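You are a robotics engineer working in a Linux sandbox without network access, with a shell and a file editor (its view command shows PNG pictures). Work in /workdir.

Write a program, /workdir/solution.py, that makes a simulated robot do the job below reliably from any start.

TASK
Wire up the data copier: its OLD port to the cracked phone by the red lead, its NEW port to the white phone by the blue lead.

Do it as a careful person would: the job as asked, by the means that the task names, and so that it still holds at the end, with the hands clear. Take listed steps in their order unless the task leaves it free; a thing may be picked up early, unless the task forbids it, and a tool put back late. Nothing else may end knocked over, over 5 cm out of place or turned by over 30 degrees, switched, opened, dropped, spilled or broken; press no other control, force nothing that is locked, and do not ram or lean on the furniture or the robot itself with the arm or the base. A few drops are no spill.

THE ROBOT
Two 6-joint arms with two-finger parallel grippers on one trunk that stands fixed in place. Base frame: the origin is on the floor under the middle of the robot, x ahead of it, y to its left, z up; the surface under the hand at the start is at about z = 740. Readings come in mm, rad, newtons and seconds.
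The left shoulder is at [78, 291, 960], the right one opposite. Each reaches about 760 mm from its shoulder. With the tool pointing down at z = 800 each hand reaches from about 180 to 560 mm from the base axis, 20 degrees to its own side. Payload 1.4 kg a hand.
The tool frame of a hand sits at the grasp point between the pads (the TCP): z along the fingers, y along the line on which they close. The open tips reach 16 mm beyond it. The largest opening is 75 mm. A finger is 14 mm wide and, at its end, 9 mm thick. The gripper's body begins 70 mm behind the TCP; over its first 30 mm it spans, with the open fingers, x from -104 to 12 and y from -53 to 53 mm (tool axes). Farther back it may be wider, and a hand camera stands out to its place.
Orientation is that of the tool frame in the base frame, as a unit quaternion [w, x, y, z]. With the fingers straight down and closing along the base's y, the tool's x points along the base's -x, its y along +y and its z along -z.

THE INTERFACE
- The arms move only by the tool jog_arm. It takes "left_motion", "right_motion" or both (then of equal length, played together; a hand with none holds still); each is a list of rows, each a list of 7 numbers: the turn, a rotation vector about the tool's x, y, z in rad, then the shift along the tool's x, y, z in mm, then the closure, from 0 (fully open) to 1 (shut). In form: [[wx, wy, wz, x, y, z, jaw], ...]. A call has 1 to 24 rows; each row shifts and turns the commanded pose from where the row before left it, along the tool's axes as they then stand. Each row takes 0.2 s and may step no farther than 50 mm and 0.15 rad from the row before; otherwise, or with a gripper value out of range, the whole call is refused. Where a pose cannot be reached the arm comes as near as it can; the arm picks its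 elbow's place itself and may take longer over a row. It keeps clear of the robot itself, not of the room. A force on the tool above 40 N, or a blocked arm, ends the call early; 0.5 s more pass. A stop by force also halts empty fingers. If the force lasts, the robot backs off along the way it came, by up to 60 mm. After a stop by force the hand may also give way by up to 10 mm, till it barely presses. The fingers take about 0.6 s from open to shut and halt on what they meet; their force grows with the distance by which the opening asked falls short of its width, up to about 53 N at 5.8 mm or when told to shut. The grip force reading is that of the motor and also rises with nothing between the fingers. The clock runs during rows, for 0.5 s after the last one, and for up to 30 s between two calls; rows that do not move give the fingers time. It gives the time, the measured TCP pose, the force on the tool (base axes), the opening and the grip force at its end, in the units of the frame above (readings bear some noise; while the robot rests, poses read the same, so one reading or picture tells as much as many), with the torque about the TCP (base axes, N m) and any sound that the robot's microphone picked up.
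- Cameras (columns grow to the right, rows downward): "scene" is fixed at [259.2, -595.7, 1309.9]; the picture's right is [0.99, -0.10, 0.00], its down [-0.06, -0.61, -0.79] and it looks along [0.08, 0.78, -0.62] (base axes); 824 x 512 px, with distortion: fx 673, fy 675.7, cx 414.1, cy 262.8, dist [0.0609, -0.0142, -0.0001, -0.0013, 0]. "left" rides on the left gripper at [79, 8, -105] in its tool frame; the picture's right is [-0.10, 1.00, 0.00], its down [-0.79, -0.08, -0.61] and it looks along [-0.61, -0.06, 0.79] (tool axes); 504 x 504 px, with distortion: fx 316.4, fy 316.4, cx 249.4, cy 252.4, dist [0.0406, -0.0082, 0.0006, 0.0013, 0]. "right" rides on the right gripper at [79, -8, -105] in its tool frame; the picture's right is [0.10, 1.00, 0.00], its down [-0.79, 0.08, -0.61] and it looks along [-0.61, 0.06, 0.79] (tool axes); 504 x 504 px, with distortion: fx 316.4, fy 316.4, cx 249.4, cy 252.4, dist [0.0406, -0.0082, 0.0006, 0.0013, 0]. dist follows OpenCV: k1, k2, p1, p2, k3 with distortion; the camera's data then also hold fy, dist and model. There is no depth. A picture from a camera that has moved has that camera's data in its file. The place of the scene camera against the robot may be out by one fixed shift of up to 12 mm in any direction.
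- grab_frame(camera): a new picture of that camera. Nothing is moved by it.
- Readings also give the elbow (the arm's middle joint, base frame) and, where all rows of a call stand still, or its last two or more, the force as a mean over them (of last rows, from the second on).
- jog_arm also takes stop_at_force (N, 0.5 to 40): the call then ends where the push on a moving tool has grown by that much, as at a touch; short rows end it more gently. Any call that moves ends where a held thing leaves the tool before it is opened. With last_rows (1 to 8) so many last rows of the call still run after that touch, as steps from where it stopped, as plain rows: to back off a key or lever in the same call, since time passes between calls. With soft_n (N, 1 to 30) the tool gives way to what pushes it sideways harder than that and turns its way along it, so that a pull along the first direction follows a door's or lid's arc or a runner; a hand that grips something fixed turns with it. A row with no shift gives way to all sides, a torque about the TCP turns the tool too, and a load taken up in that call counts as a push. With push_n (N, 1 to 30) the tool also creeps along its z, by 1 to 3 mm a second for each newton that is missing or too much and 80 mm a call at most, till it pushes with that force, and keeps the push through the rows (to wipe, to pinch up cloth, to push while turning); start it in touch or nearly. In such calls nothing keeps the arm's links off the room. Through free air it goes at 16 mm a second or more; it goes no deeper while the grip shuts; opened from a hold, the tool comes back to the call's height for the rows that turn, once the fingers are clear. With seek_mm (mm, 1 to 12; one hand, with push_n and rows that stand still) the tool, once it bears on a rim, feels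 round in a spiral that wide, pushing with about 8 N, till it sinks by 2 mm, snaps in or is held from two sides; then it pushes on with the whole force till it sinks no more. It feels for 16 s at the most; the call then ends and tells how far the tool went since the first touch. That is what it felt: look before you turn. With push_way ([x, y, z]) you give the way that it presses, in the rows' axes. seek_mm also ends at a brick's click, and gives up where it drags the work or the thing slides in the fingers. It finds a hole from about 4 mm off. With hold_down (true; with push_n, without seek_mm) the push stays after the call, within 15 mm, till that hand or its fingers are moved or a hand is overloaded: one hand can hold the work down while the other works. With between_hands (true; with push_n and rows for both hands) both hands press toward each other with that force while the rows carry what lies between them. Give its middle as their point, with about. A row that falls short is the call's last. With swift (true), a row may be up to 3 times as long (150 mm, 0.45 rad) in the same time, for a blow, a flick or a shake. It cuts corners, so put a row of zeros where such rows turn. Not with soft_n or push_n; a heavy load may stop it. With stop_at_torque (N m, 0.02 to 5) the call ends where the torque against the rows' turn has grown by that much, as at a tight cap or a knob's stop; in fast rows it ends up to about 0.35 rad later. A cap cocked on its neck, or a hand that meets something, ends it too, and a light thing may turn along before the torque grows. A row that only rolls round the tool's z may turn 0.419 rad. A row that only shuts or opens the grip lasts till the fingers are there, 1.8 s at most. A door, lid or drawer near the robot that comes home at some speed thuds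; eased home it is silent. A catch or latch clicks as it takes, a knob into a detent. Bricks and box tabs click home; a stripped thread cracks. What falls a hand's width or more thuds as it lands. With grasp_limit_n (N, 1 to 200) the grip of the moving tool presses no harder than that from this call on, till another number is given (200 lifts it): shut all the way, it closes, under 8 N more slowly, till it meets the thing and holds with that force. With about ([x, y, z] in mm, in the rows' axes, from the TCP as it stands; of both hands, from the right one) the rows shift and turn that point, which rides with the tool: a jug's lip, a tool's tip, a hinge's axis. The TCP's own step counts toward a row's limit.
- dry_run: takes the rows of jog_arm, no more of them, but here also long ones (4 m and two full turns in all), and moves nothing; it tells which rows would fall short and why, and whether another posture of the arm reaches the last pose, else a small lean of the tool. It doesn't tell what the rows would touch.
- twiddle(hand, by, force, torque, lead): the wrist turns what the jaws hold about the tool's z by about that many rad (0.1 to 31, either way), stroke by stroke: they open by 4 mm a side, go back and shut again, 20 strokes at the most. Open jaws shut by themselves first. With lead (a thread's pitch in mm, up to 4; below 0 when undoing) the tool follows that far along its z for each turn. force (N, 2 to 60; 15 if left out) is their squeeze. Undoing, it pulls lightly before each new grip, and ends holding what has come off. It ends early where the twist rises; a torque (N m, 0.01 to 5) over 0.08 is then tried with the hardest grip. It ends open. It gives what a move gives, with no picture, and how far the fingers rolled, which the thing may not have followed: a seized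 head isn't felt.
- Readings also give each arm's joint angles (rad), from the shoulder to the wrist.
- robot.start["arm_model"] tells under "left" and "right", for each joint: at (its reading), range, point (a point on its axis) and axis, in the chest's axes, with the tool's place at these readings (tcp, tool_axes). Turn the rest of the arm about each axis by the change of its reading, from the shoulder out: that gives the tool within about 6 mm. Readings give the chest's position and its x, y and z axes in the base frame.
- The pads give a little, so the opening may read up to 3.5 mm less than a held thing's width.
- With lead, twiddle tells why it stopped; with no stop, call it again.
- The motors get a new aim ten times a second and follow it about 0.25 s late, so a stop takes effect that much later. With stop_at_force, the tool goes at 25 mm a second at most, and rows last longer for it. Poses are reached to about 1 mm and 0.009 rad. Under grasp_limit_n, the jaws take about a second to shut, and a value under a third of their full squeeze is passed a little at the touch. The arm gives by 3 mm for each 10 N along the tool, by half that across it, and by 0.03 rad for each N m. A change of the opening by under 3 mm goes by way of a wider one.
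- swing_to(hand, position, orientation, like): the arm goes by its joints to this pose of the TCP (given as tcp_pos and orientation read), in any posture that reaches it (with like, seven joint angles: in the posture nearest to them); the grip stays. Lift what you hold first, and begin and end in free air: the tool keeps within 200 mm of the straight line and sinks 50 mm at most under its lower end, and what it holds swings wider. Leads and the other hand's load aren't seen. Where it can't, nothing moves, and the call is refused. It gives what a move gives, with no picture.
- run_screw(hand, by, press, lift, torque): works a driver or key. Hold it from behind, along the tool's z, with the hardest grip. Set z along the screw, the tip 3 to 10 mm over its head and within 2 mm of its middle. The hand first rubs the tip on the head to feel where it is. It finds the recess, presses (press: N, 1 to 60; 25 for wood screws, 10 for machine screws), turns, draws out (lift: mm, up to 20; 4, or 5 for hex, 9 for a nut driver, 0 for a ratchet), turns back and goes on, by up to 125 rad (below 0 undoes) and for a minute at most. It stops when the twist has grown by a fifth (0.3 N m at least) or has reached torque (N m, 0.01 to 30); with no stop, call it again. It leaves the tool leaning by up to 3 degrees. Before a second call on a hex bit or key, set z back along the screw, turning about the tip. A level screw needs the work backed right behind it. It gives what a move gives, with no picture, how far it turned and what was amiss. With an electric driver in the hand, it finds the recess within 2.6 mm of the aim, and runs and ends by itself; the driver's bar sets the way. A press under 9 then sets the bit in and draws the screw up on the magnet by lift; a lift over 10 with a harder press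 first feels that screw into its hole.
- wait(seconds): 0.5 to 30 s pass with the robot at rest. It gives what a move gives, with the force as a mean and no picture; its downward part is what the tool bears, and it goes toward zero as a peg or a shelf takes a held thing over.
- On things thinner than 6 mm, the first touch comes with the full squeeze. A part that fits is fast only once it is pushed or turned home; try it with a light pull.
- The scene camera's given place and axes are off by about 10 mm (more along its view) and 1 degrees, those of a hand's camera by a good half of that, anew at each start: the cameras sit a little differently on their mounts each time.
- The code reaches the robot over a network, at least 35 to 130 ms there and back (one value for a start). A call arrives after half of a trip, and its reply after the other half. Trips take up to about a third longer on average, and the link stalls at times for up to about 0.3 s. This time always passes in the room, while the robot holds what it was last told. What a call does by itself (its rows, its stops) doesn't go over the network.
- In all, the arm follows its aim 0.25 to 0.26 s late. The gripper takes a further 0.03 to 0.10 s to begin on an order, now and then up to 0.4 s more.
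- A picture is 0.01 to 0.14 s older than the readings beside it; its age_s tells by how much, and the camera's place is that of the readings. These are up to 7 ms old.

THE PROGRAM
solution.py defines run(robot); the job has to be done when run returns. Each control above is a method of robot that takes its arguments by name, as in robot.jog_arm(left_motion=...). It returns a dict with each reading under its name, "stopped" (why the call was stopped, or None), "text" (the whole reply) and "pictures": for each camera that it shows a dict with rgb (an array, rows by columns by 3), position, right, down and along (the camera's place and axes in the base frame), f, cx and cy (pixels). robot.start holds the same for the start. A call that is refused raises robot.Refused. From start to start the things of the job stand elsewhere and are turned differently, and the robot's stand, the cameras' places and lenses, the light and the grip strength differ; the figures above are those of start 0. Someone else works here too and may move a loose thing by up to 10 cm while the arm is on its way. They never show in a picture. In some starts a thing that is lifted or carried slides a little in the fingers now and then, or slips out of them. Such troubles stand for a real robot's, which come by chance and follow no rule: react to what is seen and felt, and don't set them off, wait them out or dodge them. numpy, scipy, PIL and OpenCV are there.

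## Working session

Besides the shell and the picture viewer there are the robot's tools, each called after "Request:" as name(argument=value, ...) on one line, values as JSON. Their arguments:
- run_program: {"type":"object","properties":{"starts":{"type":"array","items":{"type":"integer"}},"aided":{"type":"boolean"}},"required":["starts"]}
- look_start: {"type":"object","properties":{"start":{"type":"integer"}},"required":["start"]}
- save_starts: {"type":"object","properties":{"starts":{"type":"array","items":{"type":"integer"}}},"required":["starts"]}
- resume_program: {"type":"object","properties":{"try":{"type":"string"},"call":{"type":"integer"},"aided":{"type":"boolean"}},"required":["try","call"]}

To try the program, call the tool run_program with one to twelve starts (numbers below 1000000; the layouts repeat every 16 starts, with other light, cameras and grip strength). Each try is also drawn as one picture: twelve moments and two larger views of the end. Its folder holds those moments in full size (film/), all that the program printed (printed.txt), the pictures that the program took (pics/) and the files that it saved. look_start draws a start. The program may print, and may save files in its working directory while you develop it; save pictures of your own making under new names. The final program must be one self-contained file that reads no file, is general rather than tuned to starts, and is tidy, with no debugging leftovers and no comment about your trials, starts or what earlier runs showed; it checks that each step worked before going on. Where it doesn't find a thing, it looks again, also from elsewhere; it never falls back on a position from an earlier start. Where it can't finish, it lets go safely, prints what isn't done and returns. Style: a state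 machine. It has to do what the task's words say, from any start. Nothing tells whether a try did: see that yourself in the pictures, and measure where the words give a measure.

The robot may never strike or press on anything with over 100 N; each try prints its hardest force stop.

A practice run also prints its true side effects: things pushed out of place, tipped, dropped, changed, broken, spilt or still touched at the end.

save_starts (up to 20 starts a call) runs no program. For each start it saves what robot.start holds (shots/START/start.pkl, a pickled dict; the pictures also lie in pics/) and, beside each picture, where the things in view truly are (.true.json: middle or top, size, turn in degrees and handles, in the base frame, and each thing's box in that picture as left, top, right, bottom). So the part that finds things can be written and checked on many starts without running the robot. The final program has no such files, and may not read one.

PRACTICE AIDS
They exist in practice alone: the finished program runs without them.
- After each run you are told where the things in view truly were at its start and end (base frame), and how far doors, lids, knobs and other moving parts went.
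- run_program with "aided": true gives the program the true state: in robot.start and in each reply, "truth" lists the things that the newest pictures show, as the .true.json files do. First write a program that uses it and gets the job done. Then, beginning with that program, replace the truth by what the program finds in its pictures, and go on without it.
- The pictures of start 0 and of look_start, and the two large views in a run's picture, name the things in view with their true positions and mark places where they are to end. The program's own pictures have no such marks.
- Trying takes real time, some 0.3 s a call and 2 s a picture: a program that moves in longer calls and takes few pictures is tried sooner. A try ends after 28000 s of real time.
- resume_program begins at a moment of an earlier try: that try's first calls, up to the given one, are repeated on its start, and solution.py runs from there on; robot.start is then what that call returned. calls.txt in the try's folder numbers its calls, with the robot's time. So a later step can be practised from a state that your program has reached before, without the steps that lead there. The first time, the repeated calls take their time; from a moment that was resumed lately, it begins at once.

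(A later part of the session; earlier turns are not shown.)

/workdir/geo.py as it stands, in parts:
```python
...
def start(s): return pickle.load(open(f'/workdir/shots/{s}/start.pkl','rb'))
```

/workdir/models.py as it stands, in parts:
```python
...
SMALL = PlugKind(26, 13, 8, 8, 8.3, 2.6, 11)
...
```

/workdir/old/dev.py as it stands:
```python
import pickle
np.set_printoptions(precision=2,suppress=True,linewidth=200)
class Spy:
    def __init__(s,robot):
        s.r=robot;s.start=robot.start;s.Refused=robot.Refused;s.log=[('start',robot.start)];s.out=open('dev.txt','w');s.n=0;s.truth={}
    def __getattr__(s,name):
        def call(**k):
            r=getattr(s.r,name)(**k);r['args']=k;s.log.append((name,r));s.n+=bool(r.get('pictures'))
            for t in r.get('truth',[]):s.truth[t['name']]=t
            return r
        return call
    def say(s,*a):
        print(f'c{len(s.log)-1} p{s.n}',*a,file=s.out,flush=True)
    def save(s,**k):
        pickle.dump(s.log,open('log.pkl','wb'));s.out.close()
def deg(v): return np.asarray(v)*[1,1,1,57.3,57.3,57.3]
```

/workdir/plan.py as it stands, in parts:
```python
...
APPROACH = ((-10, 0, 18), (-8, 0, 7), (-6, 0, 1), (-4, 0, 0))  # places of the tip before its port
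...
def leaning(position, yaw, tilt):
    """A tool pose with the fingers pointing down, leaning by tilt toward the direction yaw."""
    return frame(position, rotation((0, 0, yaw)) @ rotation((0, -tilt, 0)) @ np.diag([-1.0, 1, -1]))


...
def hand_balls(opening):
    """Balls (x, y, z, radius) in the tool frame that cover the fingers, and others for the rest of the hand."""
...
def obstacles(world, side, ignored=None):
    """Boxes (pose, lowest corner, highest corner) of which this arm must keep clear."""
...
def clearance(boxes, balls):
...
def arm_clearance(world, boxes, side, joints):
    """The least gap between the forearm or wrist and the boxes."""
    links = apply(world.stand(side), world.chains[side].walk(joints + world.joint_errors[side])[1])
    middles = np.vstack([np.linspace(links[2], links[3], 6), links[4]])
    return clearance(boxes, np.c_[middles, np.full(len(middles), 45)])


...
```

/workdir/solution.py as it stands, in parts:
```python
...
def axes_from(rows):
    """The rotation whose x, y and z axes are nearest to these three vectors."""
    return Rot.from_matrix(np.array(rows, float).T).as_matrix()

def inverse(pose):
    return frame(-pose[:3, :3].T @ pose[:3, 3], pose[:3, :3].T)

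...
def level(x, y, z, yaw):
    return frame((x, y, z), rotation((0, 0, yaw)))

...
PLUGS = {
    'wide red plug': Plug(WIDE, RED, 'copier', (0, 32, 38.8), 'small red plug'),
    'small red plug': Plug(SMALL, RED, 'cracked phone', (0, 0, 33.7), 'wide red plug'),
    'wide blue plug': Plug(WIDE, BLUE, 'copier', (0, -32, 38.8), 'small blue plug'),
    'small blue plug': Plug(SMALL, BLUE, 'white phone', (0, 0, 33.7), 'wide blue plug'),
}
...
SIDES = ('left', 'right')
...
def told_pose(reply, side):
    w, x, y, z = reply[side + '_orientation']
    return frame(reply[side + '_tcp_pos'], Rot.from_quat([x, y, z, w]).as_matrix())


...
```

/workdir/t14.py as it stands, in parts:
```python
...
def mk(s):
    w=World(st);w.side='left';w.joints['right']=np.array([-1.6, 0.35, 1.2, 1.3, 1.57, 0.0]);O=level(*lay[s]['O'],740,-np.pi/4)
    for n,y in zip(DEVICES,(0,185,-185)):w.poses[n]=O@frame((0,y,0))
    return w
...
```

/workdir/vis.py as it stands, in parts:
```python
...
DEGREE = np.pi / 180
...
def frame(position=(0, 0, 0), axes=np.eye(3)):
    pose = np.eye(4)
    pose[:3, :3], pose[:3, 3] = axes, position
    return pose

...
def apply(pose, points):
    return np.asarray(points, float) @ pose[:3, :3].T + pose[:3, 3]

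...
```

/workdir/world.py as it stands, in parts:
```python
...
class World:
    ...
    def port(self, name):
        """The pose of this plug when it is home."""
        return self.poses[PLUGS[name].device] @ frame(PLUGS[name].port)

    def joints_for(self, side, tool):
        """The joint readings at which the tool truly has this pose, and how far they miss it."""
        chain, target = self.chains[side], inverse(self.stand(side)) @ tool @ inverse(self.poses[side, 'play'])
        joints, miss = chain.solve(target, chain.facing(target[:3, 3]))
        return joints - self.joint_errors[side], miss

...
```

```bash
cd /workdir; cat rig.py job.py dev.py
```

```text
from plan import *

STIFFNESS = np.array([80, 80, 80, 11, 11, 11]) * 1000.0  # of the joints, N mm for each rad


class Setback(Exception):
    """A step did not work as it should."""


class Hand:
    """One arm. Its moves are given as true poses and sent as rows along straight lines of its joints."""

    def __init__(self, robot, world, side):
        self.robot, self.world, self.side, self.chain = robot, world, side, world.chains[side]
        self.command, self.lag = world.joints[side], np.zeros(6)
        self.jaw, self.heard = 0.0, ''
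        self.rest = self.command

    @property
    def joints(self):
        return self.world.joints[self.side]

    @property
    def width(self):
        return self.world.openings[self.side]

    def play(self, way, pace):
        """Sends the command through these joints, by pace mm a row at most; gives the reason if it was stopped."""
        poses = [self.chain.pose(self.command)]
        for first, last in zip([self.command] + way, way):
            line = [self.chain.pose(joints) for joints in np.linspace(first, last, 9)]
            steps = np.array([offset(a, b) for a, b in zip(line, line[1:])])
            rows = 8 * max(np.linalg.norm(steps[:, :3], axis=1).max() / pace, np.linalg.norm(steps[:, 3:], axis=1).max() / 0.13)
            poses += [self.chain.pose(joints) for joints in np.linspace(first, last, int(rows) + 2)[1:]]
        rows = [[*map(float, np.roll(offset(a, b), 3)), self.jaw] for a, b in zip(poses, poses[1:])]
        self.command, self.heard = way[-1], ''
        for first in range(0, len(rows), 24):
            reply = self.robot.jog_arm(**{self.side + '_motion': rows[first:first + 24]})
            self.world.follow(self.side, reply)
            self.heard += str(reply.get('heard', ''))
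            if reply['stopped']:
                self.command, self.lag = self.joints, np.zeros(6)
                return reply['stopped']
        return None

    def set_opening(self, opening):
        self.jaw = float(1 - opening / 75)
        self.play([self.command] * 2, 10)

    def travel(self, goal, pace=35):
        """Goes to these joints through free air."""
        way = route(self.world, self.side, goal, max(self.width, 75 * (1 - self.jaw)))
        if way is None:
            raise Setback('there is no clear way')
        self.lag = np.zeros(6)
        stopped = self.play(way, pace)
        trace('travel', self.side, trace.route, 'err', deg(offset(self.world.tool(self.side, goal), self.world.tool(self.side))))
        if stopped:
            raise Setback('the arm was stopped on its way')
        if np.linalg.norm(offset(self.chain.pose(goal), self.chain.pose(self.joints)) * (1, 1, 1, 200, 200, 200)) > 30:
            self.command = self.joints

    def go(self, tool, pace=35):
        self.travel(self.world.joints_for(self.side, tool)[0], pace)

    def command_for(self, tool, force=(0, 0, 0), point=(0, 0, 0)):
        """The command under which the soft joints hold the tool at this pose while a point of it pushes."""
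        joints = self.world.joints_for(self.side, tool)[0]
        slopes = self.chain.jacobian(joints + self.world.joint_errors[self.side])[1]
        force = tool[:3, :3].T @ force
        low, high = self.chain.limits.T
        return np.clip(joints + self.lag + slopes.T @ np.r_[force, np.cross(point, force)] / STIFFNESS, low, high)

    def steer(self, tool, pace=8):
        """Makes a short move in free air, and learns by how much the joints trail their command."""
        stopped = self.play([self.command_for(tool)], pace)
        self.lag = np.clip(self.command - self.joints, -0.08, 0.08)
        return stopped
from rig import *

TRIES = 8        # setbacks allowed for each plug
TOUCH = 3.0      # N with which a tip feels for its port
TUG = 3.0        # N of the light pull that tries a plug
ROLL, PITCH, YAW = 3 * DEGREE * np.eye(3)
PUSHES = ((12, PITCH), (14, YAW), (14, ROLL), (16, PITCH), (18, YAW), (18, ROLL), (20, PITCH), (23, YAW), (23, PITCH))


class Job:
    """A state machine: each state is a method that gives the next state."""

    def __init__(self, robot):
        self.robot, self.world = robot, World(robot.start)
        self.hands = {side: Hand(robot, self.world, side) for side in SIDES}
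        self.name = self.grip = self.hold = self.stranded = None
        self.setbacks = dict.fromkeys([None, *PLUGS], 0)

    def run(self):
        state = self.survey
        while state:
            try:
                trace.state(self, state)
                state = state()
            except Setback as setback:
                print(f'{self.name or "survey"}: {setback}')
                trace('SETBACK', setback)
                self.setbacks[self.name] += 1
                state = self.recover

    # Helpers

    @property
    def hand(self):
        return self.hands[self.world.side]

    def use(self, side):
        """Puts this arm to work, with the other one out of its way."""
        if side != self.world.side:
            self.hand.travel(self.hand.rest)
            self.world.side = side

    def picture(self):
        side = self.world.side
        return Picture(self.robot.grab_frame(camera=side)['pictures'][side])

    def look(self):
        picture = self.picture()
        register(self.world, picture)
        return picture

    def views(self, points, distance=250, each=1):
        """Takes pictures of these points on the table, one after the other."""
        for point in points:
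            sides = sorted(SIDES, key=lambda side: side != self.world.side)
            for side, tool in islice(view_poses(self.world, np.r_[point[:2], TABLE_Z], distance, sides), each):
                self.use(side)
                self.hand.jaw = 0.0
                self.hand.go(tool)
                yield self.look()

    def find(self, name):
        """Looks for a loose plug: where it was last seen, in its port, then all along the devices."""
        world, port = self.world, self.world.port(name)
        points = [world.poses[name][:3, 3]] if name in world.poses else []
        points += [apply(port, (x, y, 0)) for x in (-110, -20, -200) for y in (0, 120, -120, 240, -240)]
        for picture in self.views(points):
            if name in sight_lying(world, picture, PLUGS[name].colour):
                return True
            if self.sight_in_port(picture, name):
                return True
        world.poses.pop(name, None)
        return False

    def sight_in_port(self, picture, name):
        return sight_near(self.world, picture, name, self.world.port(name) @ frame((-2, 0, 0)), IN_PORT)

    def lies(self, name):
        return self.world.pose(name)[2, 3] < TABLE_Z + 20

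    def grasp_pose(self):
        pose = self.world.poses[self.name]
        return (laid_flat(pose, PLUGS[self.name].kind) if self.lies(self.name) else pose) @ self.grip.tool

    def check_grip(self):
        if self.hand.width < PLUGS[self.name].kind.width / 2:
            raise Setback('the plug is not between the fingers')

    def watch(self):
        """Measures the held plug against the devices; gives the place of its tip."""
        self.check_grip()
        world, picture = self.world, self.look()
        if not sight_near(world, picture, self.name, self.hold, IN_HAND):
            if not sight_near(world, picture, self.name, self.hold, SLID, 15):
                raise Setback('the plug is not seen in the fingers')
        if np.linalg.norm(offset(self.hold, world.poses[self.name]) * (1, 0, 1, 0, 30, 0)) > 2.5:
            trace('  slid', deg(offset(self.hold, world.poses[self.name])))
            self.hold = world.poses[self.name]
        trace.held(self)
        return self.tip_place()

    def tip(self):
        """The tip of the held plug in the tool frame."""
        return self.world.poses[self.name] @ frame((PLUGS[self.name].kind.shell_length, 0, 0))

    def tip_place(self):
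        """Where the tip is against the port's mouth: how deep, how far left and how high."""
        return (inverse(self.world.port(self.name)) @ self.world.tool() @ self.tip())[:3, 3]

    def aim(self, place, lean=(0, 0, 0)):
        """The tool pose that brings the tip to this place against the port's mouth, turned by lean."""
        return self.world.port(self.name) @ frame(place, rotation(lean)) @ inverse(self.tip())

    def pressing(self, place, newtons, lean=(0, 0, 0)):
        """The command under which the tip, at this place, pushes along the port."""
        return self.hand.command_for(self.aim(place, lean), newtons * self.world.port(self.name)[:3, 0], self.tip()[:3, 3])

    def rock(self, place, newtons, lean):
        """Pushes while rocking the plug to and fro about its tip, then eases off; tells whether it snapped in."""
        way = [self.pressing(place, newtons, way * lean) for way in (0, 1, 1, -1, -1, 1, 1, -1, -1, 0)]
        self.hand.play(way + [self.pressing(place, TOUCH)], 45)
        trace('  rock', newtons, lean.argmax(), place)
        return 'snap' in self.hand.heard

    def held_grip(self):
        return Grip(self.world.side, inverse(self.world.poses[self.name]))

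    def let_go(self):
        """Opens the fingers and lifts them off the plug."""
        world, hand = self.world, self.hand
        pose = world.pose(self.name)
        hand.set_opening(PLUGS[self.name].kind.width + 14)
        world.held = None
        world.place(self.name, pose, LYING)
        hand.steer(raised(world.tool(), 35), 12)

    # States

    def survey(self):
        """Moves the right arm aside, finds each camera's place on its hand, and finds the three devices."""
        world, start, right = self.world, self.robot.start, self.hands['right']
        hints = []
        for camera in ('scene', 'right', 'left'):
            picture = Picture(start['pictures'][camera])
            hints += [apply(guess, (-20, 0, 0)) for guess in copier_guesses(picture, picture.told)]
            if camera in SIDES:
                world.side = camera
                trace('hand', camera, world.copy().fit(picture, ['hand'], 15))
                world.fit(picture, ['hand'], 15)
        right.rest = np.array([-1.6, 0.35, 1.2, 1.3, 1.57, 0.0])
        right.play([np.r_[right.joints[0], right.rest[1:]], right.rest], 40)
        hints += [np.array([x, y, 0]) for x in (420, 560) for y in (0, -200, 200)]
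        for picture in self.views(hints, 340, each=2):
            sight_devices(world, picture)
            if all(name in world.poses for name in DEVICES):
                for colour in (RED, BLUE):
                    sight_lying(world, picture, colour)
                return self.choose
        print('The copier and the two phones were not all found.')
        return self.withdraw

    def choose(self):
        """Takes the next plug in the task's order."""
        for self.name in PLUGS:
            if self.name not in self.world.seated and self.setbacks[self.name] < TRIES:
                return self.locate
        return self.withdraw

    def locate(self):
        """Finds the plug and a grip for it. A plug out of reach is to be drawn out by the lead's other end."""
        world, name, partner = self.world, self.name, PLUGS[self.name].partner
        self.stranded = None
        if partner not in world.seated and self.find(partner) and not choose_grip(world, partner, world.poses[partner]):
            self.stranded = partner
        if not self.find(name):
            raise Setback('the plug was not found')
        self.grip = choose_grip(world, name, world.poses[name])
        if self.grip is None:
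            raise Setback('the plug is out of reach')
        trace.grip(self)
        return self.grasp

    def grasp(self):
        """Comes down on the plug, looking again at each step, and takes it."""
        world, name, kind = self.world, self.name, PLUGS[self.name].kind
        self.use(self.grip.side)
        hand, on_table = self.hand, self.lies(name)
        hand.jaw = 1 - OPEN / 75
        hand.go(raised(self.grasp_pose(), 55))
        for height in (30, 12, -1.5 * on_table, -1.5 * on_table, -1.5 * on_table, None):
            picture, before = self.look(), world.poses[name]
            seen = sight_near(world, picture, name, before, LYING if on_table else IN_PORT, 12)
            if not seen and name not in sight_lying(world, picture, PLUGS[name].colour):
                raise Setback('the plug is no longer where it was')
            if np.linalg.norm(offset(before, world.poses[name]) * (1, 1, 0, 0, 0, 60)) > 25:
                raise Setback('the plug has been moved')
            miss = apply(inverse(laid_flat(world.poses[name], kind)), [world.tool()[:3, 3], self.grasp_pose()[:3, 3]])
            miss = miss[0] - miss[1]
            trace('  miss', miss, trace.fit, trace.score)
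            trace.plug(world, name)
            if height is None or abs(miss[0]) < 1.5 and abs(miss[1]) < 4 and miss[2] < 1.2:
                break
            hand.steer(raised(self.grasp_pose(), height))
        hand.set_opening(0)
        self.check_grip()
        self.hold = squared(inverse(world.tool()) @ world.poses[name], inverse(self.grip.tool))
        world.held = name
        world.place(name, self.hold, IN_HAND)
        trace('  width', hand.width)
        hand.steer(raised(world.tool(), 30))
        self.watch()
        return self.tow if self.stranded else self.carry

    def tow(self):
        """Draws the lead's other end out to where a hand can take it."""
        world = self.world
        tool = tow_pose(world, self.held_grip(), self.stranded, world.poses[self.stranded][:3, 3])
        if tool is None:
            return self.set_down
        trace('  tow to', tool[:3, 3])
        self.hand.go(tool, 15)
        world.poses.pop(self.stranded)
        self.check_grip()
        return self.carry

    def carry(self):
        """Brings the tip before the port in steps that shrink, so that the joints' friction is learned."""
        if not can_insert(self.world, self.name, self.held_grip(), gap=-2.0, spare=0.04):
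            return self.set_down
        self.hand.go(self.aim((-STAND_OFF, 0, 18)), 20)
        self.watch()
        for place in ((-STAND_OFF, 0, 5), (-STAND_OFF + 1, 0, 0), (-6, 0, 0), (-3, 0, 0)):
            self.hand.steer(self.aim(place))
            self.watch()
        return self.enter

    def enter(self):
        """Slides the tip over the face, pressing lightly, till it sinks into the port."""
        aim = np.zeros(3)
        for turn in range(16):
            self.hand.play([self.pressing(aim, TOUCH)], 8)
            place = self.watch()
            if np.abs(place[1:]).max() < 1.4:
                self.rock(aim, 7, (PITCH, YAW)[turn % 2])
                place = self.watch()
                if place[0] > 3.5:
                    return self.seat
            if np.abs(place[1:]).max() > 5:
                break
            aim[1:] -= np.clip(2 * place[1:], -3, 3)
        raise Setback('the tip did not find the port')

    def seat(self):
        """Rocks the plug home, pushing harder each time, till it has snapped in and sinks no more."""
        place, snapped = self.tip_place(), False
        for newtons, lean in PUSHES:
            before, snapped = snapped, self.rock((place[0] + 1, 0, 0), newtons, lean) or snapped
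            place = self.watch()
            if place[0] < 3 or np.abs(place[1:]).max() > 2:
                raise Setback('the tip has left the port')
            if before:
                return self.release
        raise Setback('the plug did not snap in')

    def release(self):
        """Tries the plug with a light pull and lets go of it."""
        depth = self.tip_place()[0]
        self.hand.play([self.pressing((depth, 0, 0), newtons) for newtons in (-TUG, -TUG, 0)], 15)
        if 'pop' in self.hand.heard or self.watch()[0] < depth - 2:
            raise Setback('the plug came out again')
        self.let_go()
        self.world.poses[self.name] = self.world.port(self.name)
        self.world.seated.add(self.name)
        return self.choose

    def set_down(self):
        """Lays the plug where a better grip can be taken."""
        world, hand, grip = self.world, self.hand, self.held_grip()
        place = next((place for place in handy_places(world, self.name) if can_grasp(world, self.name, place, grip)), None)
        if place is None:
            raise Setback('there is no place to lay the plug')
        trace('  lay at', deg(offset(world.port(self.name), place)))
        hand.go(raised(place @ grip.tool, 20), 20)
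        self.check_grip()
        self.look()
        for height in (8, 0):
            hand.steer(raised(place @ grip.tool, height))
        self.let_go()
        return self.choose

    def recover(self):
        self.name = None
        return None

    def withdraw(self):
        """Takes the hands clear and tells what is not done."""
        self.hand.travel(self.hand.rest)
        for name, plug in PLUGS.items():
            if name not in self.world.seated:
                print(f'Not done: the {name} is not in the {plug.device}.')
        return None


def squared(hold, meant):
    """A plug's pose in the tool frame once the fingers have centred it and turned it parallel to them."""
    across = np.array([0, np.sign(meant[1, 1]), 0])
    along = np.cross(across, hold[:3, 2])
    along /= np.linalg.norm(along)
    return frame(hold[:3, 3] * (1, 0, 1), np.c_[along, across, np.cross(along, across)])


def run(robot):
    Job(robot).run()
class Spy:
    def __init__(s,robot):
        s.r=robot;s.start=robot.start;s.Refused=robot.Refused;s.log=[('start',robot.start)];s.n=0;s.truth={};s.last=robot.start
    def __getattr__(s,name):
        def call(**k):
            r=getattr(s.r,name)(**k);r['args']=k;s.log.append((name,r));s.n+=bool(r.get('pictures'))
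            for t in r.get('truth',[]):s.truth[t['name']]=t
            if 'left_width' in r:s.last=r
            if r.get('stopped') or r.get('heard'):trace('  !!',(r.get('stopped') or '').replace('stopped in ','').replace('the commanded pose is now the measured one',''),r.get('heard') or '')
            for l in r['text'].split('\n'):
                if 'out of reach' in l:trace('  !!',l[:200])
            return r
        return call
plain_run=run
def thaw(robot,run,call):
    """The job as it stood at that call of an earlier run."""
    import glob
    st=pickle.load(open(glob.glob(f'/workdir/runs/{run}*')[0]+'/states.pkl','rb'))[call]
    j=Job.__new__(Job);vars(j).update(st['job']);j.robot=robot;j.world=w=World.__new__(World);vars(w).update(st['world'])
    w.chains={}
    for k,v in st['chains'].items():w.chains[k]=Chain.__new__(Chain);vars(w.chains[k]).update(v)
    j.hands={}
    for k,v in st['hands'].items():j.hands[k]=Hand(robot,w,k);vars(j.hands[k]).update(v)
    j.grip=j.grip and Grip(*j.grip)
    return j,st['state']
def run(robot):
    trace.spy=Spy(robot);trace.out=open('dev.txt','w')
    try: plain_run(trace.spy)
    finally: pickle.dump(trace.spy.log,open('log.pkl','wb'));pickle.dump(trace.states,open('states.pkl','wb'));trace('END t',trace.spy.last['t'],'cpu',time.process_time());trace.out.close()
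```

```bash
cd /workdir; cat t13.py t14.py off.py show.py calls.py; ls runs; cat runs/016*/printed.txt | tail -30
```

```text
from solution import *
import time
lay=pickle.load(open('tmp/layouts2.pkl','rb'));st=pickle.load(open('runs/006_start0/log.pkl','rb'))[0][1]
def gs(g):
    if g is None:return 'none'
    T=g.tool;return f"{g.side[0]}{round(np.degrees(np.arcsin(-T[2,0])))}"+(f"/{round(np.degrees(np.arctan2(-T[0,1],T[1,1])))}" if T[1,1]<.99 else '')
for s in range(16):
    w=World(st);w.side='left';w.joints['right']=np.array([-1.6, 0.35, 1.2, 1.3, 1.57, 0.0]);O=level(*lay[s]['O'],740,-np.pi/4);t0=time.time()
    for n,y in zip(DEVICES,(0,185,-185)):w.poses[n]=O@frame((0,y,0))
    out=[]
    for n,p in PLUGS.items():
        x,y,a=lay[s][n];P=level(x,y,744,a*DEGREE)@frame(((p.kind.length+8-p.kind.shell_length)/2,0,0))
        D=direct_grips(w,n);g=choose_grip(w,n,P);d=g is not None and can_insert(w,n,g)
        out.append(gs(g)+('' if d else '*')+(' ['+','.join(map(gs,D))+']' if 1 else ''))
        if g is None and n=='small blue plug':T=tow_pose(w,last,n,P[:3,3]);out.append(f'tow {T is not None and T[:3,3].round()}')
        last=g
    print(s,' | '.join(out),round(time.time()-t0,1))
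print(w.tool('right')[:3])
from solution import *
lay=pickle.load(open('tmp/layouts2.pkl','rb'));st=pickle.load(open('runs/006_start0/log.pkl','rb'))[0][1]
def mk(s):
    w=World(st);w.side='left';w.joints['right']=np.array([-1.6, 0.35, 1.2, 1.3, 1.57, 0.0]);O=level(*lay[s]['O'],740,-np.pi/4)
    for n,y in zip(DEVICES,(0,185,-185)):w.poses[n]=O@frame((0,y,0))
    return w
if __name__=='__main__':
  print(mk(0).chains['right'].limits.round(2).T)
  for s in (6,8,2,13):
    w=mk(s);n='small blue plug';print(s,w.port(n)[:3,3])
    for g in grips(SMALL):
        if g.side=='left':
            w.joints['right']=np.array([-1.6, 0.35, 1.2, 1.3, 1.57, 0.0]);continue
        home=w.port(n)@g.tool;before=w.port(n)@frame((-24,0,0))@g.tool
        B=obstacles(w,g.side,n);o=[]
        for T in (home,before,raised(home,40)):
            q,m=w.joints_for(g.side,T);lo,hi=w.chains[g.side].limits.T
            o.append(f"hc {hand_clearance(B,T,28):5.1f} ac {arm_clearance(w,B,g.side,q):5.1f} sp {np.minimum(q-lo,hi-q).min():5.2f} m{m:.0f}")
        print('  ',round(np.degrees(np.arcsin(-g.tool[2,0]))),' | '.join(o),np.array2string(q,precision=2))
import glob,sys
from solution import *
def replay(run,right_first=True):
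    """Yields (picture index, world, picture) with the camera registered, for a logged run."""
    L=pickle.load(open(glob.glob(f'/workdir/runs/{run}*')[0]+'/log.pkl','rb'));st=L[0][1];w=World(st);k=0
    for s in SIDES[::-1]:
        w.side=s;p=Picture(st['pictures'][s]);sight_hand(w,p)
        if right_first:
            register(w,p);sight_devices(w,p);yield 0,w,p
    for n,r in L[1:]:
        if n=='jog_arm':w.follow('left' if 'left_motion' in r['args'] else 'right',r)
        if n=='grab_frame':
            k+=1;s=r['args']['camera']
            if s=='scene':continue
            w.side=s;p=Picture(r['pictures'][s]);register(w,p)
            if not all(d in w.poses for d in DEVICES):sight_devices(w,p)
            yield k,w,p
def draw(p,sc=1):
    im=p.rgb[:,:,::-1].clip(0,255).astype(np.uint8).copy();im=cv2.resize(im,None,fx=sc,fy=sc)
    pts,e,sure=trace.last
    for (u,v),a,b in zip(pts['pixel'],e,sure):cv2.circle(im,(int(sc*(u+.5)),int(sc*(v+.5))),1,(0,255,0) if abs(a)<1 and b>.3 else (0,0,255),-1)
    return im
LY=pickle.load(open('tmp/layouts2.pkl','rb'))
import sys,pickle,cv2,numpy as np,glob
def pics(run,cam):
    L=pickle.load(open(glob.glob(f'/workdir/runs/{run}*')[0]+'/log.pkl','rb'))
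    return [(i,t,r['pictures'][cam]) for i,(t,r) in enumerate(L) if cam in r.get('pictures',{})]
def sheet(ims,cols,out):
    while len(ims)%cols: ims.append(np.zeros_like(ims[0]))
    cv2.imwrite(out,np.vstack([np.hstack(ims[i:i+cols]) for i in range(0,len(ims),cols)]))
if __name__=='__main__':
    run,cam,sel=sys.argv[1:4]; cols=int(sys.argv[4]); sc=float(sys.argv[5]); crop=eval(sys.argv[6]) if len(sys.argv)>6 else None
    P=pics(run,cam); ims=[]
    for k in eval(sel):
        if k>=len(P): continue
        i,t,p=P[k]; im=p['rgb'][:,:,::-1]
        if crop: im=im[crop[1]:crop[3],crop[0]:crop[2]]
        im=cv2.resize(im,None,fx=sc,fy=sc,interpolation=cv2.INTER_CUBIC if sc>1 else cv2.INTER_AREA)
        cv2.putText(im,f'{k} {t}',(5,20),0,.6,(0,255,255),2); ims.append(im)
    sheet(ims,cols,'/workdir/tmp/a.png')
import sys,pickle,glob,numpy as np
from solution import *
run=glob.glob(f'runs/{sys.argv[1]}*')[0];L=pickle.load(open(run+'/log.pkl','rb'))
a,b=int(sys.argv[2]),int(sys.argv[3]);R=rotation((0,0,-np.pi/4));last=None
for i,(n,r) in enumerate(L):
    if n!='jog_arm':continue
    side='left' if 'left_motion' in r['args'] else 'right';rows=np.array(r['args'][side+'_motion'])
    T=told_pose(r,side)
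    if a<=i<=b:
        print(i,side[0],len(rows),'t',round(r['t'],1),'cmd',R.T@T[:3,:3]@rows[:,3:6].sum(0),(rows[:,:3].sum(0)*57.3),'moved',R.T@(T[:3,3]-last[:3,3]),deg(offset(last,T))[3:],'F',R.T@r[side+'_contact_force'],'Tq',(R.T@r[side+'_ft_torque']*10).round(),(r['stopped'] or '')[:22],r.get('heard',''))
    last=T
002_start0
003_start0
004_start0
004_start13
005_start0
006_start0
007_start0
008_start3
009_start3
009_start9
010_start3
011_start3
012_start3
013_start3
014_start14
014_start9
015_start9
016_start13
```

View /workdir/start0/pics/000_scene.png

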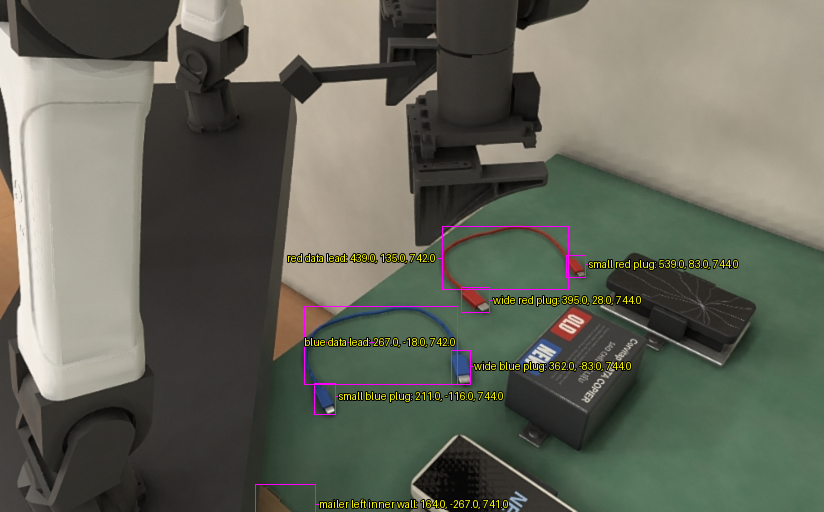

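```bash
cd /workdir; cat > t23.py <<'E'
from t14 import *
w=mk(6);n='small blue plug'
print(w.port(n)[:3,3], w.poses['plate'][:3,3])
B=obstacles(w,'right',n)
names=['plate','idle','copier','wall','cr','cr2','wh','wh2']
for tilt,back in [(-19,33.5),(-19,28),(-17,33.5),(-15,33),(-19,30)]:
    kind=SMALL
    sine, cosine = np.sin(tilt * DEGREE), np.cos(tilt * DEGREE)
    tool = leaning((-back - 16 * sine, 0, 17 * cosine + 7 * abs(sine) - kind.height / 2), 0, tilt * DEGREE)
    print(tilt,back,tool[:3,3])
    for place in [(8,0,0),*APPROACH,(8,0,40)]:
        T=w.port(n)@frame(place)@frame((-8,0,0))@tool
        fingers, body = (np.c_[apply(T, balls[:, :3]), balls[:, 3]] for balls in hand_balls(28))
        q,m=w.joints_for('right',T);lo,hi=w.chains['right'].limits.T
        print('   ',place,{k:(round(clearance([b],fingers),1),round(clearance([b],body),1)) for k,b in zip(names,B) if k in('plate','wh','wh2')},'ac',round(arm_clearance(w,B,'right',q),1),np.array2string(q,precision=2),round(np.minimum(q-lo,hi-q).min(),2),round(m,2))
print(w.chains['right'].limits.round(2).T.tolist())
E
python3 t23.py
```

```text
[ 242.5 -363.9  773.7] [  1.1  -0.3 959.4]
-19 33.5 [-28.3   0.   14.4]
    (8, 0, 0) {'plate': (np.float64(36.5), np.float64(7.9)), 'wh': (np.float64(-1.5), np.float64(37.5)), 'wh2': (np.float64(6.5), np.float64(39.7))} ac 93.0 [-0.45  0.41  2.32  0.73  1.46  0.32] 0.73 0.0
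    (-10, 0, 18) {'plate': (np.float64(23.8), np.float64(8.3)), 'wh': (np.float64(21.0), np.float64(55.3)), 'wh2': (np.float64(24.7), np.float64(57.7))} ac 106.6 [-0.43  0.3   2.38  0.78  1.46  0.34] 0.67 0.0
    (-8, 0, 7) {'plate': (np.float64(25.2), np.float64(0.4)), 'wh': (np.float64(10.1), np.float64(44.4)), 'wh2': (np.float64(13.5), np.float64(46.7))} ac 100.1 [-0.43  0.34  2.38  0.73  1.46  0.34] 0.67 0.0
    (-6, 0, 1) {'plate': (np.float64(26.6), np.float64(-1.4)), 'wh': (np.float64(4.1), np.float64(38.5)), 'wh2': (np.float64(7.5), np.float64(40.7))} ac 94.1 [-0.43  0.37  2.38  0.71  1.46  0.33] 0.67 0.0
    (-4, 0, 0) {'plate': (np.float64(28.1), np.float64(-0.4)), 'wh': (np.float64(3.1), np.float64(37.5)), 'wh2': (np.float64(6.5), np.float64(39.7))} ac 93.1 [-0.44  0.38  2.37  0.71  1.46  0.33] 0.68 0.0
    (8, 0, 40) {'plate': (np.float64(36.5), np.float64(33.7)), 'wh': (np.float64(32.2), np.float64(77.2)), 'wh2': (np.float64(46.5), np.float64(79.7))} ac 122.6 [-0.45  0.28  2.28  0.9   1.46  0.32] 0.64 0.01
-19 28 [-22.8   0.   14.4]
    (8, 0, 0) {'plate': (np.float64(40.4), np.float64(11.7)), 'wh': (np.float64(-5.7), np.float64(37.5)), 'wh2': (np.float64(6.5), np.float64(39.7))} ac 93.0 [-0.46  0.42  2.3   0.74  1.47  0.31] 0.76 0.0
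    (-10, 0, 18) {'plate': (np.float64(27.7), np.float64(10.4)), 'wh': (np.float64(16.4), np.float64(55.3)), 'wh2': (np.float64(24.5), np.float64(57.7))} ac 110.3 [-0.44  0.31  2.36  0.78  1.46  0.33] 0.7 0.0
    (-8, 0, 7) {'plate': (np.float64(29.1), np.float64(3.5)), 'wh': (np.float64(10.1), np.float64(44.4)), 'wh2': (np.float64(13.5), np.float64(46.7))} ac 100.1 [-0.44  0.36  2.36  0.74  1.46  0.33] 0.69 0.0
    (-6, 0, 1) {'plate': (np.float64(30.5), np.float64(2.3)), 'wh': (np.float64(4.1), np.float64(38.5)), 'wh2': (np.float64(7.5), np.float64(40.7))} ac 94.1 [-0.44  0.38  2.36  0.72  1.46  0.33] 0.7 0.0
    (-4, 0, 0) {'plate': (np.float64(31.9), np.float64(3.4)), 'wh': (np.float64(3.1), np.float64(37.5)), 'wh2': (np.float64(6.5), np.float64(39.7))} ac 93.1 [-0.44  0.39  2.35  0.71  1.46  0.32] 0.71 0.0
    (8, 0, 40) {'plate': (np.float64(40.4), np.float64(35.7)), 'wh': (np.float64(32.2), np.float64(77.2)), 'wh2': (np.float64(46.5), np.float64(79.7))} ac 126.2 [-0.46  0.3   2.26  0.9   1.47  0.31] 0.63 0.0
-17 33.5 [-28.8   0.   14.3]
    (8, 0, 0) {'plate': (np.float64(36.5), np.float64(4.0)), 'wh': (np.float64(-1.2), np.float64(41.2)), 'wh2': (np.float64(10.2), np.float64(43.4))} ac 97.5 [-0.44  0.37  2.35  0.7   1.47  0.33] 0.7 0.0
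    (-10, 0, 18) {'plate': (np.float64(23.8), np.float64(5.3)), 'wh': (np.float64(21.5), np.float64(59.1)), 'wh2': (np.float64(28.5), np.float64(61.6))} ac 103.8 [-0.42  0.26  2.41  0.75  1.47  0.35] 0.65 0.0
    (-8, 0, 7) {'plate': (np.float64(25.2), np.float64(-3.4)), 'wh': (np.float64(11.8), np.float64(48.1)), 'wh2': (np.float64(17.3), np.float64(50.5))} ac 103.9 [-0.42  0.31  2.41  0.7   1.47  0.35] 0.64 0.0
    (-6, 0, 1) {'plate': (np.float64(26.6), np.float64(-5.5)), 'wh': (np.float64(5.8), np.float64(42.2)), 'wh2': (np.float64(11.2), np.float64(44.4))} ac 98.6 [-0.42  0.33  2.41  0.68  1.47  0.35] 0.64 0.0
    (-4, 0, 0) {'plate': (np.float64(28.0), np.float64(-4.4)), 'wh': (np.float64(4.8), np.float64(41.2)), 'wh2': (np.float64(10.2), np.float64(43.4))} ac 97.6 [-0.43  0.34  2.4   0.68  1.47  0.34] 0.65 0.0
    (8, 0, 40) {'plate': (np.float64(36.5), np.float64(30.5)), 'wh': (np.float64(33.1), np.float64(81.0)), 'wh2': (np.float64(50.2), np.float64(83.4))} ac 120.3 [-0.44  0.24  2.31  0.87  1.47  0.33] 0.67 0.01
-15 33 [-28.9   0.   14.2]
    (8, 0, 0) {'plate': (np.float64(36.8), np.float64(0.5)), 'wh': (np.float64(-1.0), np.float64(44.8)), 'wh2': (np.float64(13.9), np.float64(47.1))} ac 101.8 [-0.44  0.34  2.38  0.67  1.48  0.34] 0.67 0.0
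    (-10, 0, 18) {'plate': (np.float64(24.1), np.float64(2.5)), 'wh': (np.float64(21.6), np.float64(62.7)), 'wh2': (np.float64(32.2), np.float64(65.4))} ac 101.3 [-0.41  0.23  2.43  0.72  1.48  0.36] 0.62 0.0
    (-8, 0, 7) {'plate': (np.float64(25.5), np.float64(-7.0)), 'wh': (np.float64(13.5), np.float64(51.8)), 'wh2': (np.float64(21.0), np.float64(54.2))} ac 101.1 [-0.41  0.27  2.44  0.67  1.48  0.36] 0.61 0.0
    (-6, 0, 1) {'plate': (np.float64(26.9), np.float64(-9.2)), 'wh': (np.float64(7.5), np.float64(45.8)), 'wh2': (np.float64(14.9), np.float64(48.1))} ac 101.9 [-0.42  0.3   2.44  0.65  1.48  0.36] 0.62 0.0
    (-4, 0, 0) {'plate': (np.float64(28.4), np.float64(-8.0)), 'wh': (np.float64(6.5), np.float64(44.8)), 'wh2': (np.float64(13.9), np.float64(47.1))} ac 101.9 [-0.42  0.31  2.43  0.65  1.48  0.35] 0.62 0.0
    (8, 0, 40) {'plate': (np.float64(36.8), np.float64(27.5)), 'wh': (np.float64(34.0), np.float64(84.6)), 'wh2': (np.float64(53.9), np.float64(87.1))} ac 118.4 [-0.44  0.21  2.33  0.85  1.48  0.34] 0.69 0.0
-19 30 [-24.8   0.   14.4]
    (8, 0, 0) {'plate': (np.float64(39.0), np.float64(10.3)), 'wh': (np.float64(-4.1), np.float64(37.5)), 'wh2': (np.float64(6.5), np.float64(39.7))} ac 93.0 [-0.46  0.42  2.31  0.73  1.47  0.31] 0.75 0.0
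    (-10, 0, 18) {'plate': (np.float64(26.3), np.float64(9.6)), 'wh': (np.float64(18.0), np.float64(55.3)), 'wh2': (np.float64(24.5), np.float64(57.7))} ac 109.0 [-0.43  0.31  2.37  0.78  1.46  0.34] 0.69 0.0
    (-8, 0, 7) {'plate': (np.float64(27.7), np.float64(2.4)), 'wh': (np.float64(10.1), np.float64(44.4)), 'wh2': (np.float64(13.5), np.float64(46.7))} ac 100.1 [-0.44  0.35  2.37  0.73  1.46  0.33] 0.69 0.0
    (-6, 0, 1) {'plate': (np.float64(29.1), np.float64(0.9)), 'wh': (np.float64(4.1), np.float64(38.5)), 'wh2': (np.float64(7.5), np.float64(40.7))} ac 94.1 [-0.44  0.38  2.37  0.71  1.46  0.33] 0.69 0.0
    (-4, 0, 0) {'plate': (np.float64(30.5), np.float64(2.0)), 'wh': (np.float64(3.1), np.float64(37.5)), 'wh2': (np.float64(6.5), np.float64(39.7))} ac 93.1 [-0.44  0.39  2.36  0.71  1.46  0.33] 0.7 0.0
    (8, 0, 40) {'plate': (np.float64(39.0), np.float64(35.0)), 'wh': (np.float64(32.2), np.float64(77.2)), 'wh2': (np.float64(46.5), np.float64(79.7))} ac 124.9 [-0.46  0.29  2.27  0.9   1.47  0.31] 0.64 0.0
[[-2.58, -1.54, 0.03, -1.54, 0.03, -2.06], [3.02, 2.06, 3.05, 1.54, 3.11, 2.06]]
```

```bash
cd /workdir; cat > t24.py <<'E'
from solution import *
import glob
for d in sorted(glob.glob('shots/*'),key=lambda s:int(s.split('/')[1]))[::3]:
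    st=pickle.load(open(d+'/start.pkl','rb'))
    o=[]
    for s in SIDES:
        p=st['pictures'][s];m=inverse(told_pose(st,s))@frame(p['position'],axes_from([p['right'],p['down'],p['along']]))
        o+=[m[:3,3],np.array2string(m[:3,2],precision=2),round(p['f'])]
    print(d,*o,st['chest position'])
lay=pickle.load(open('tmp/layouts2.pkl','rb'))
for s in range(16):
    O=level(*lay[s]['O'],740,-np.pi/4)
    print(s,np.round(lay[s]['O']),[ (n[:9],*apply(inverse(O),(*lay[s][n][:2],740))[:2].round().astype(int).tolist(),round(lay[s][n][2]+45),'x',round(lay[s][n][0])) for n in PLUGS])
E
python3 t24.py
```

```text
shots/0 [  78.9    6.  -105.2] [-0.61 -0.06  0.79] 316 [  77.8   -7.7 -103.9] [-0.61  0.06  0.79] 316 [1.1, -0.3, 959.4]
shots/3 [  78.8    8.7 -106.4] [-0.61 -0.06  0.79] 316 [  78.9   -7.2 -104.4] [-0.61  0.06  0.79] 316 [-0.2, -0.2, 961.7]
shots/6 [  77.8    9.3 -105.8] [-0.61 -0.06  0.79] 316 [  79.7   -7.1 -105.5] [-0.61  0.06  0.79] 316 [1.4, 0.2, 959.4]
shots/9 [  80.9    6.9 -103.8] [-0.61 -0.06  0.79] 316 [  77.2   -9.6 -105.7] [-0.61  0.06  0.79] 316 [-0.1, 0.4, 960.2]
shots/12 [  80.9    8.7 -103.4] [-0.61 -0.06  0.79] 316 [  79.1   -6.9 -104.8] [-0.61  0.06  0.79] 316 [-0.1, 0.3, 959.3]
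shots/15 [  78.8    9.1 -106. ] [-0.61 -0.06  0.79] 316 [  80.9   -7.3 -105.1] [-0.61  0.06  0.79] 316 [-0.5, 0.4, 960.4]
shots/102 [  79.7    7.8 -108. ] [-0.61 -0.06  0.79] 316 [  79.2   -6.2 -103.9] [-0.61  0.06  0.79] 316 [-1.2, -0.1, 960.3]
shots/105 [  80.5    6.7 -104.6] [-0.61 -0.06  0.79] 316 [  79.5   -8.5 -105.7] [-0.61  0.06  0.79] 316 [-0.6, -0.1, 959.8]
shots/108 [  77.5    8.6 -104.4] [-0.61 -0.06  0.79] 316 [  78.4   -6.4 -104.1] [-0.61  0.06  0.79] 316 [-0.8, 0.1, 959.9]
shots/111 [  81.4    8.3 -104.6] [-0.61 -0.06  0.79] 316 [  81.6   -8.5 -103.7] [-0.61  0.06  0.79] 316 [0.1, 0.7, 961.0]
shots/114 [  80.3    6.7 -105. ] [-0.61 -0.06  0.79] 316 [  79.4   -7.3 -104.9] [-0.61  0.06  0.79] 316 [0.6, 0.2, 960.3]
shots/117 [  77.9    9.4 -105.1] [-0.61 -0.06  0.79] 316 [  80.3   -6.  -105. ] [-0.61  0.06  0.79] 316 [0.1, 0.5, 959.0]
0 [445. -91.] [('wide red ', -120, 49, -16, 'x', 395), ('small red', -57, 189, -34, 'x', 539), ('wide blue', -64, -53, -41, 'x', 362), ('small blu', -148, -183, -23, 'x', 211)]
1 [ 445. -162.] [('wide red ', -67, 145, -22, 'x', 500), ('small red', 10, 278, -40, 'x', 649), ('wide blue', -130, 23, 6, 'x', 369), ('small blu', -93, -128, 24, 'x', 289)]
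2 [ 409. -128.] [('wide red ', -53, 78, 12, 'x', 427), ('small red', -64, 233, -6, 'x', 529), ('wide blue', -173, 30, -2, 'x', 309), ('small blu', -158, -123, 16, 'x', 211)]
3 [ 444. -162.] [('wide red ', -58, 79, 5, 'x', 459), ('small red', -48, 234, -13, 'x', 575), ('wide blue', -56, -97, -1, 'x', 336), ('small blu', -37, -251, 17, 'x', 240)]
4 [ 409. -127.] [('wide red ', -91, -6, 9, 'x', 340), ('small red', -95, 149, -9, 'x', 447), ('wide blue', -117, -105, 12, 'x', 252), ('small blu', -63, -251, 30, 'x', 187)]
5 [ 410. -126.] [('wide red ', -128, 93, -25, 'x', 385), ('small red', -44, 222, -43, 'x', 536), ('wide blue', -41, -35, -43, 'x', 357), ('small blu', -130, -162, -25, 'x', 204)]
6 [ 373. -233.] [('wide red ', -55, 102, 13, 'x', 407), ('small red', -68, 257, -5, 'x', 507), ('wide blue', -94, -15, -1, 'x', 296), ('small blu', -76, -169, 17, 'x', 200)]
7 [ 480. -197.] [('wide red ', -50, 119, 2, 'x', 529), ('small red', -33, 273, -16, 'x', 650), ('wide blue', -187, -7, 11, 'x', 343), ('small blu', -136, -154, 29, 'x', 275)]
8 [ 374. -162.] [('wide red ', -47, 132, -8, 'x', 434), ('small red', -4, 281, -26, 'x', 570), ('wide blue', -139, -53, 20, 'x', 238), ('small blu', -65, -189, 38, 'x', 194)]
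9 [ 480. -127.] [('wide red ', -55, 106, 42, 'x', 516), ('small red', -141, 234, 24, 'x', 546), ('wide blue', -161, -9, 23, 'x', 360), ('small blu', -81, -141, 41, 'x', 323)]
10 [480. -56.] [('wide red ', -159, 96, -30, 'x', 435), ('small red', -63, 218, 312, 'x', 589), ('wide blue', -108, -74, -13, 'x', 351), ('small blu', -121, -228, 5, 'x', 233)]
11 [480. -56.] [('wide red ', -66, 35, 6, 'x', 458), ('small red', -60, 190, -12, 'x', 572), ('wide blue', -50, -105, -25, 'x', 370), ('small blu', -95, -253, -7, 'x', 234)]
12 [445. -91.] [('wide red ', -127, 102, -25, 'x', 427), ('small red', -43, 231, -43, 'x', 578), ('wide blue', -174, -7, 32, 'x', 317), ('small blu', -75, -126, 50, 'x', 303)]
13 [ 409. -126.] [('wide red ', -39, 114, 2, 'x', 462), ('small red', -24, 268, -16, 'x', 582), ('wide blue', -80, 13, -13, 'x', 362), ('small blu', -94, -141, 5, 'x', 243)]
14 [482. -58.] [('wide red ', -119, 2, 10, 'x', 399), ('small red', -124, 157, -8, 'x', 505), ('wide blue', -81, -72, 2, 'x', 373), ('small blu', -54, -225, 20, 'x', 284)]
15 [ 409. -128.] [('wide red ', -74, 3, 10, 'x', 359), ('small red', -80, 157, -8, 'x', 464), ('wide blue', -72, -58, 2, 'x', 317), ('small blu', -47, -211, 20, 'x', 227)]
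```

Request:
look_start(start=6)

```text
t: 0.0
left_tcp_pos: [274.1, 21.0, 980.2]
left_orientation: [0.008, 0.003, 1.0, -0.004]
left_contact_force: [0.0, 0.2, 0.2]
left_ft_torque: [0.05, 0.02, 0.01]
left_width: 74.9
left_gripper_force: 0.0
left_joint angles: [0.824, 0.407, 0.0, 1.328, 1.388, 1.576, 0.822]
left_elbow: [146.5, 208.1, 1203.0]
right_tcp_pos: [277.4, -283.6, 978.5]
right_orientation: [0.003, 0.001, 1.0, -0.003]
right_contact_force: [-0.3, -0.1, 0.6]
right_ft_torque: [-0.01, 0.02, -0.02]
right_width: 75.0
right_gripper_force: 0.0
right_joint angles: [0.066, -0.045, 0.0, 1.869, 1.312, 1.578, 0.068]
right_elbow: [69.3, -300.9, 1224.6]
chest position: [1.4, 0.2, 959.4]
chest axes: [[1.0, -0.0002, 0.0], [0.0002, 1.0, 0.0], [0.0, 0.0, 1.0]]
pictures: runs/018_start6/pics/000_scene.png, runs/018_start6/pics/000_right.png, runs/018_start6/pics/000_left.png
```

```bash
cd /workdir; python3 -c "
import cv2,numpy as np
a=[cv2.imread(f'runs/018_start6/pics/000_{c}.png') for c in ('scene','right')]
a[1]=cv2.resize(a[1],(512,512));cv2.imwrite('tmp/a.png',np.hstack(a))"; cat shots/6/pics/*scene.true.json | head -c 2500; ls shots/6 shots/6/pics
```

```text
{"time_s": 0.0, "things": [{"name": "red data lead", "centre": [395.0, -7.0, 742.0], "corners": [[429.0, 56.0, 742.0], [338.0, -43.0, 742.0], [389.0, -110.0, 744.0], [495.0, 11.0, 744.0]], "top_z": 744.0, "box": [277, 296, 393, 431]}, {"name": "wide red plug", "centre": [407.0, -122.0, 744.0], "size": [17.0, 9.0, 48.0], "yaw": -122.0, "tilt": 90, "foot_top_z": [740.0, 749.0], "box": [314, 278, 349, 300]}, {"name": "small red plug", "centre": [507.0, -3.0, 744.0], "size": [13.0, 8.0, 42.0], "yaw": -140.0, "tilt": 90, "foot_top_z": [740.0, 748.0], "box": [252, 376, 279, 402]}, {"name": "blue data lead", "centre": [180.0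, -188.0, 742.0], "corners": [[205.0, -125.0, 742.0], [126.0, -230.0, 742.0], [183.0, -290.0, 744.0], [281.0, -161.0, 744.0]], "top_z": 744.0, "box": [423, 145, 515, 271]}, {"name": "wide blue plug", "centre": [296.0, -177.0, 744.0], "size": [17.0, 9.0, 48.0], "yaw": -136.0, "tilt": 90, "foot_top_z": [740.0, 749.0], "box": [394, 223, 425, 250]}, {"name": "small blue plug", "centre": [200.0, -299.0, 744.0], "size": [13.0, 8.0, 42.0], "yaw": -118.0, "tilt": 90, "foot_top_z": [740.0, 748.0], "box": [453, 132, 484, 148]}]}shots/6:
pics
start.pkl

shots/6/pics:
000_left.json
000_left.png
000_left.true.json
000_right.json
000_right.png
000_right.true.json
000_scene.json
000_scene.png
000_scene.true.json
```

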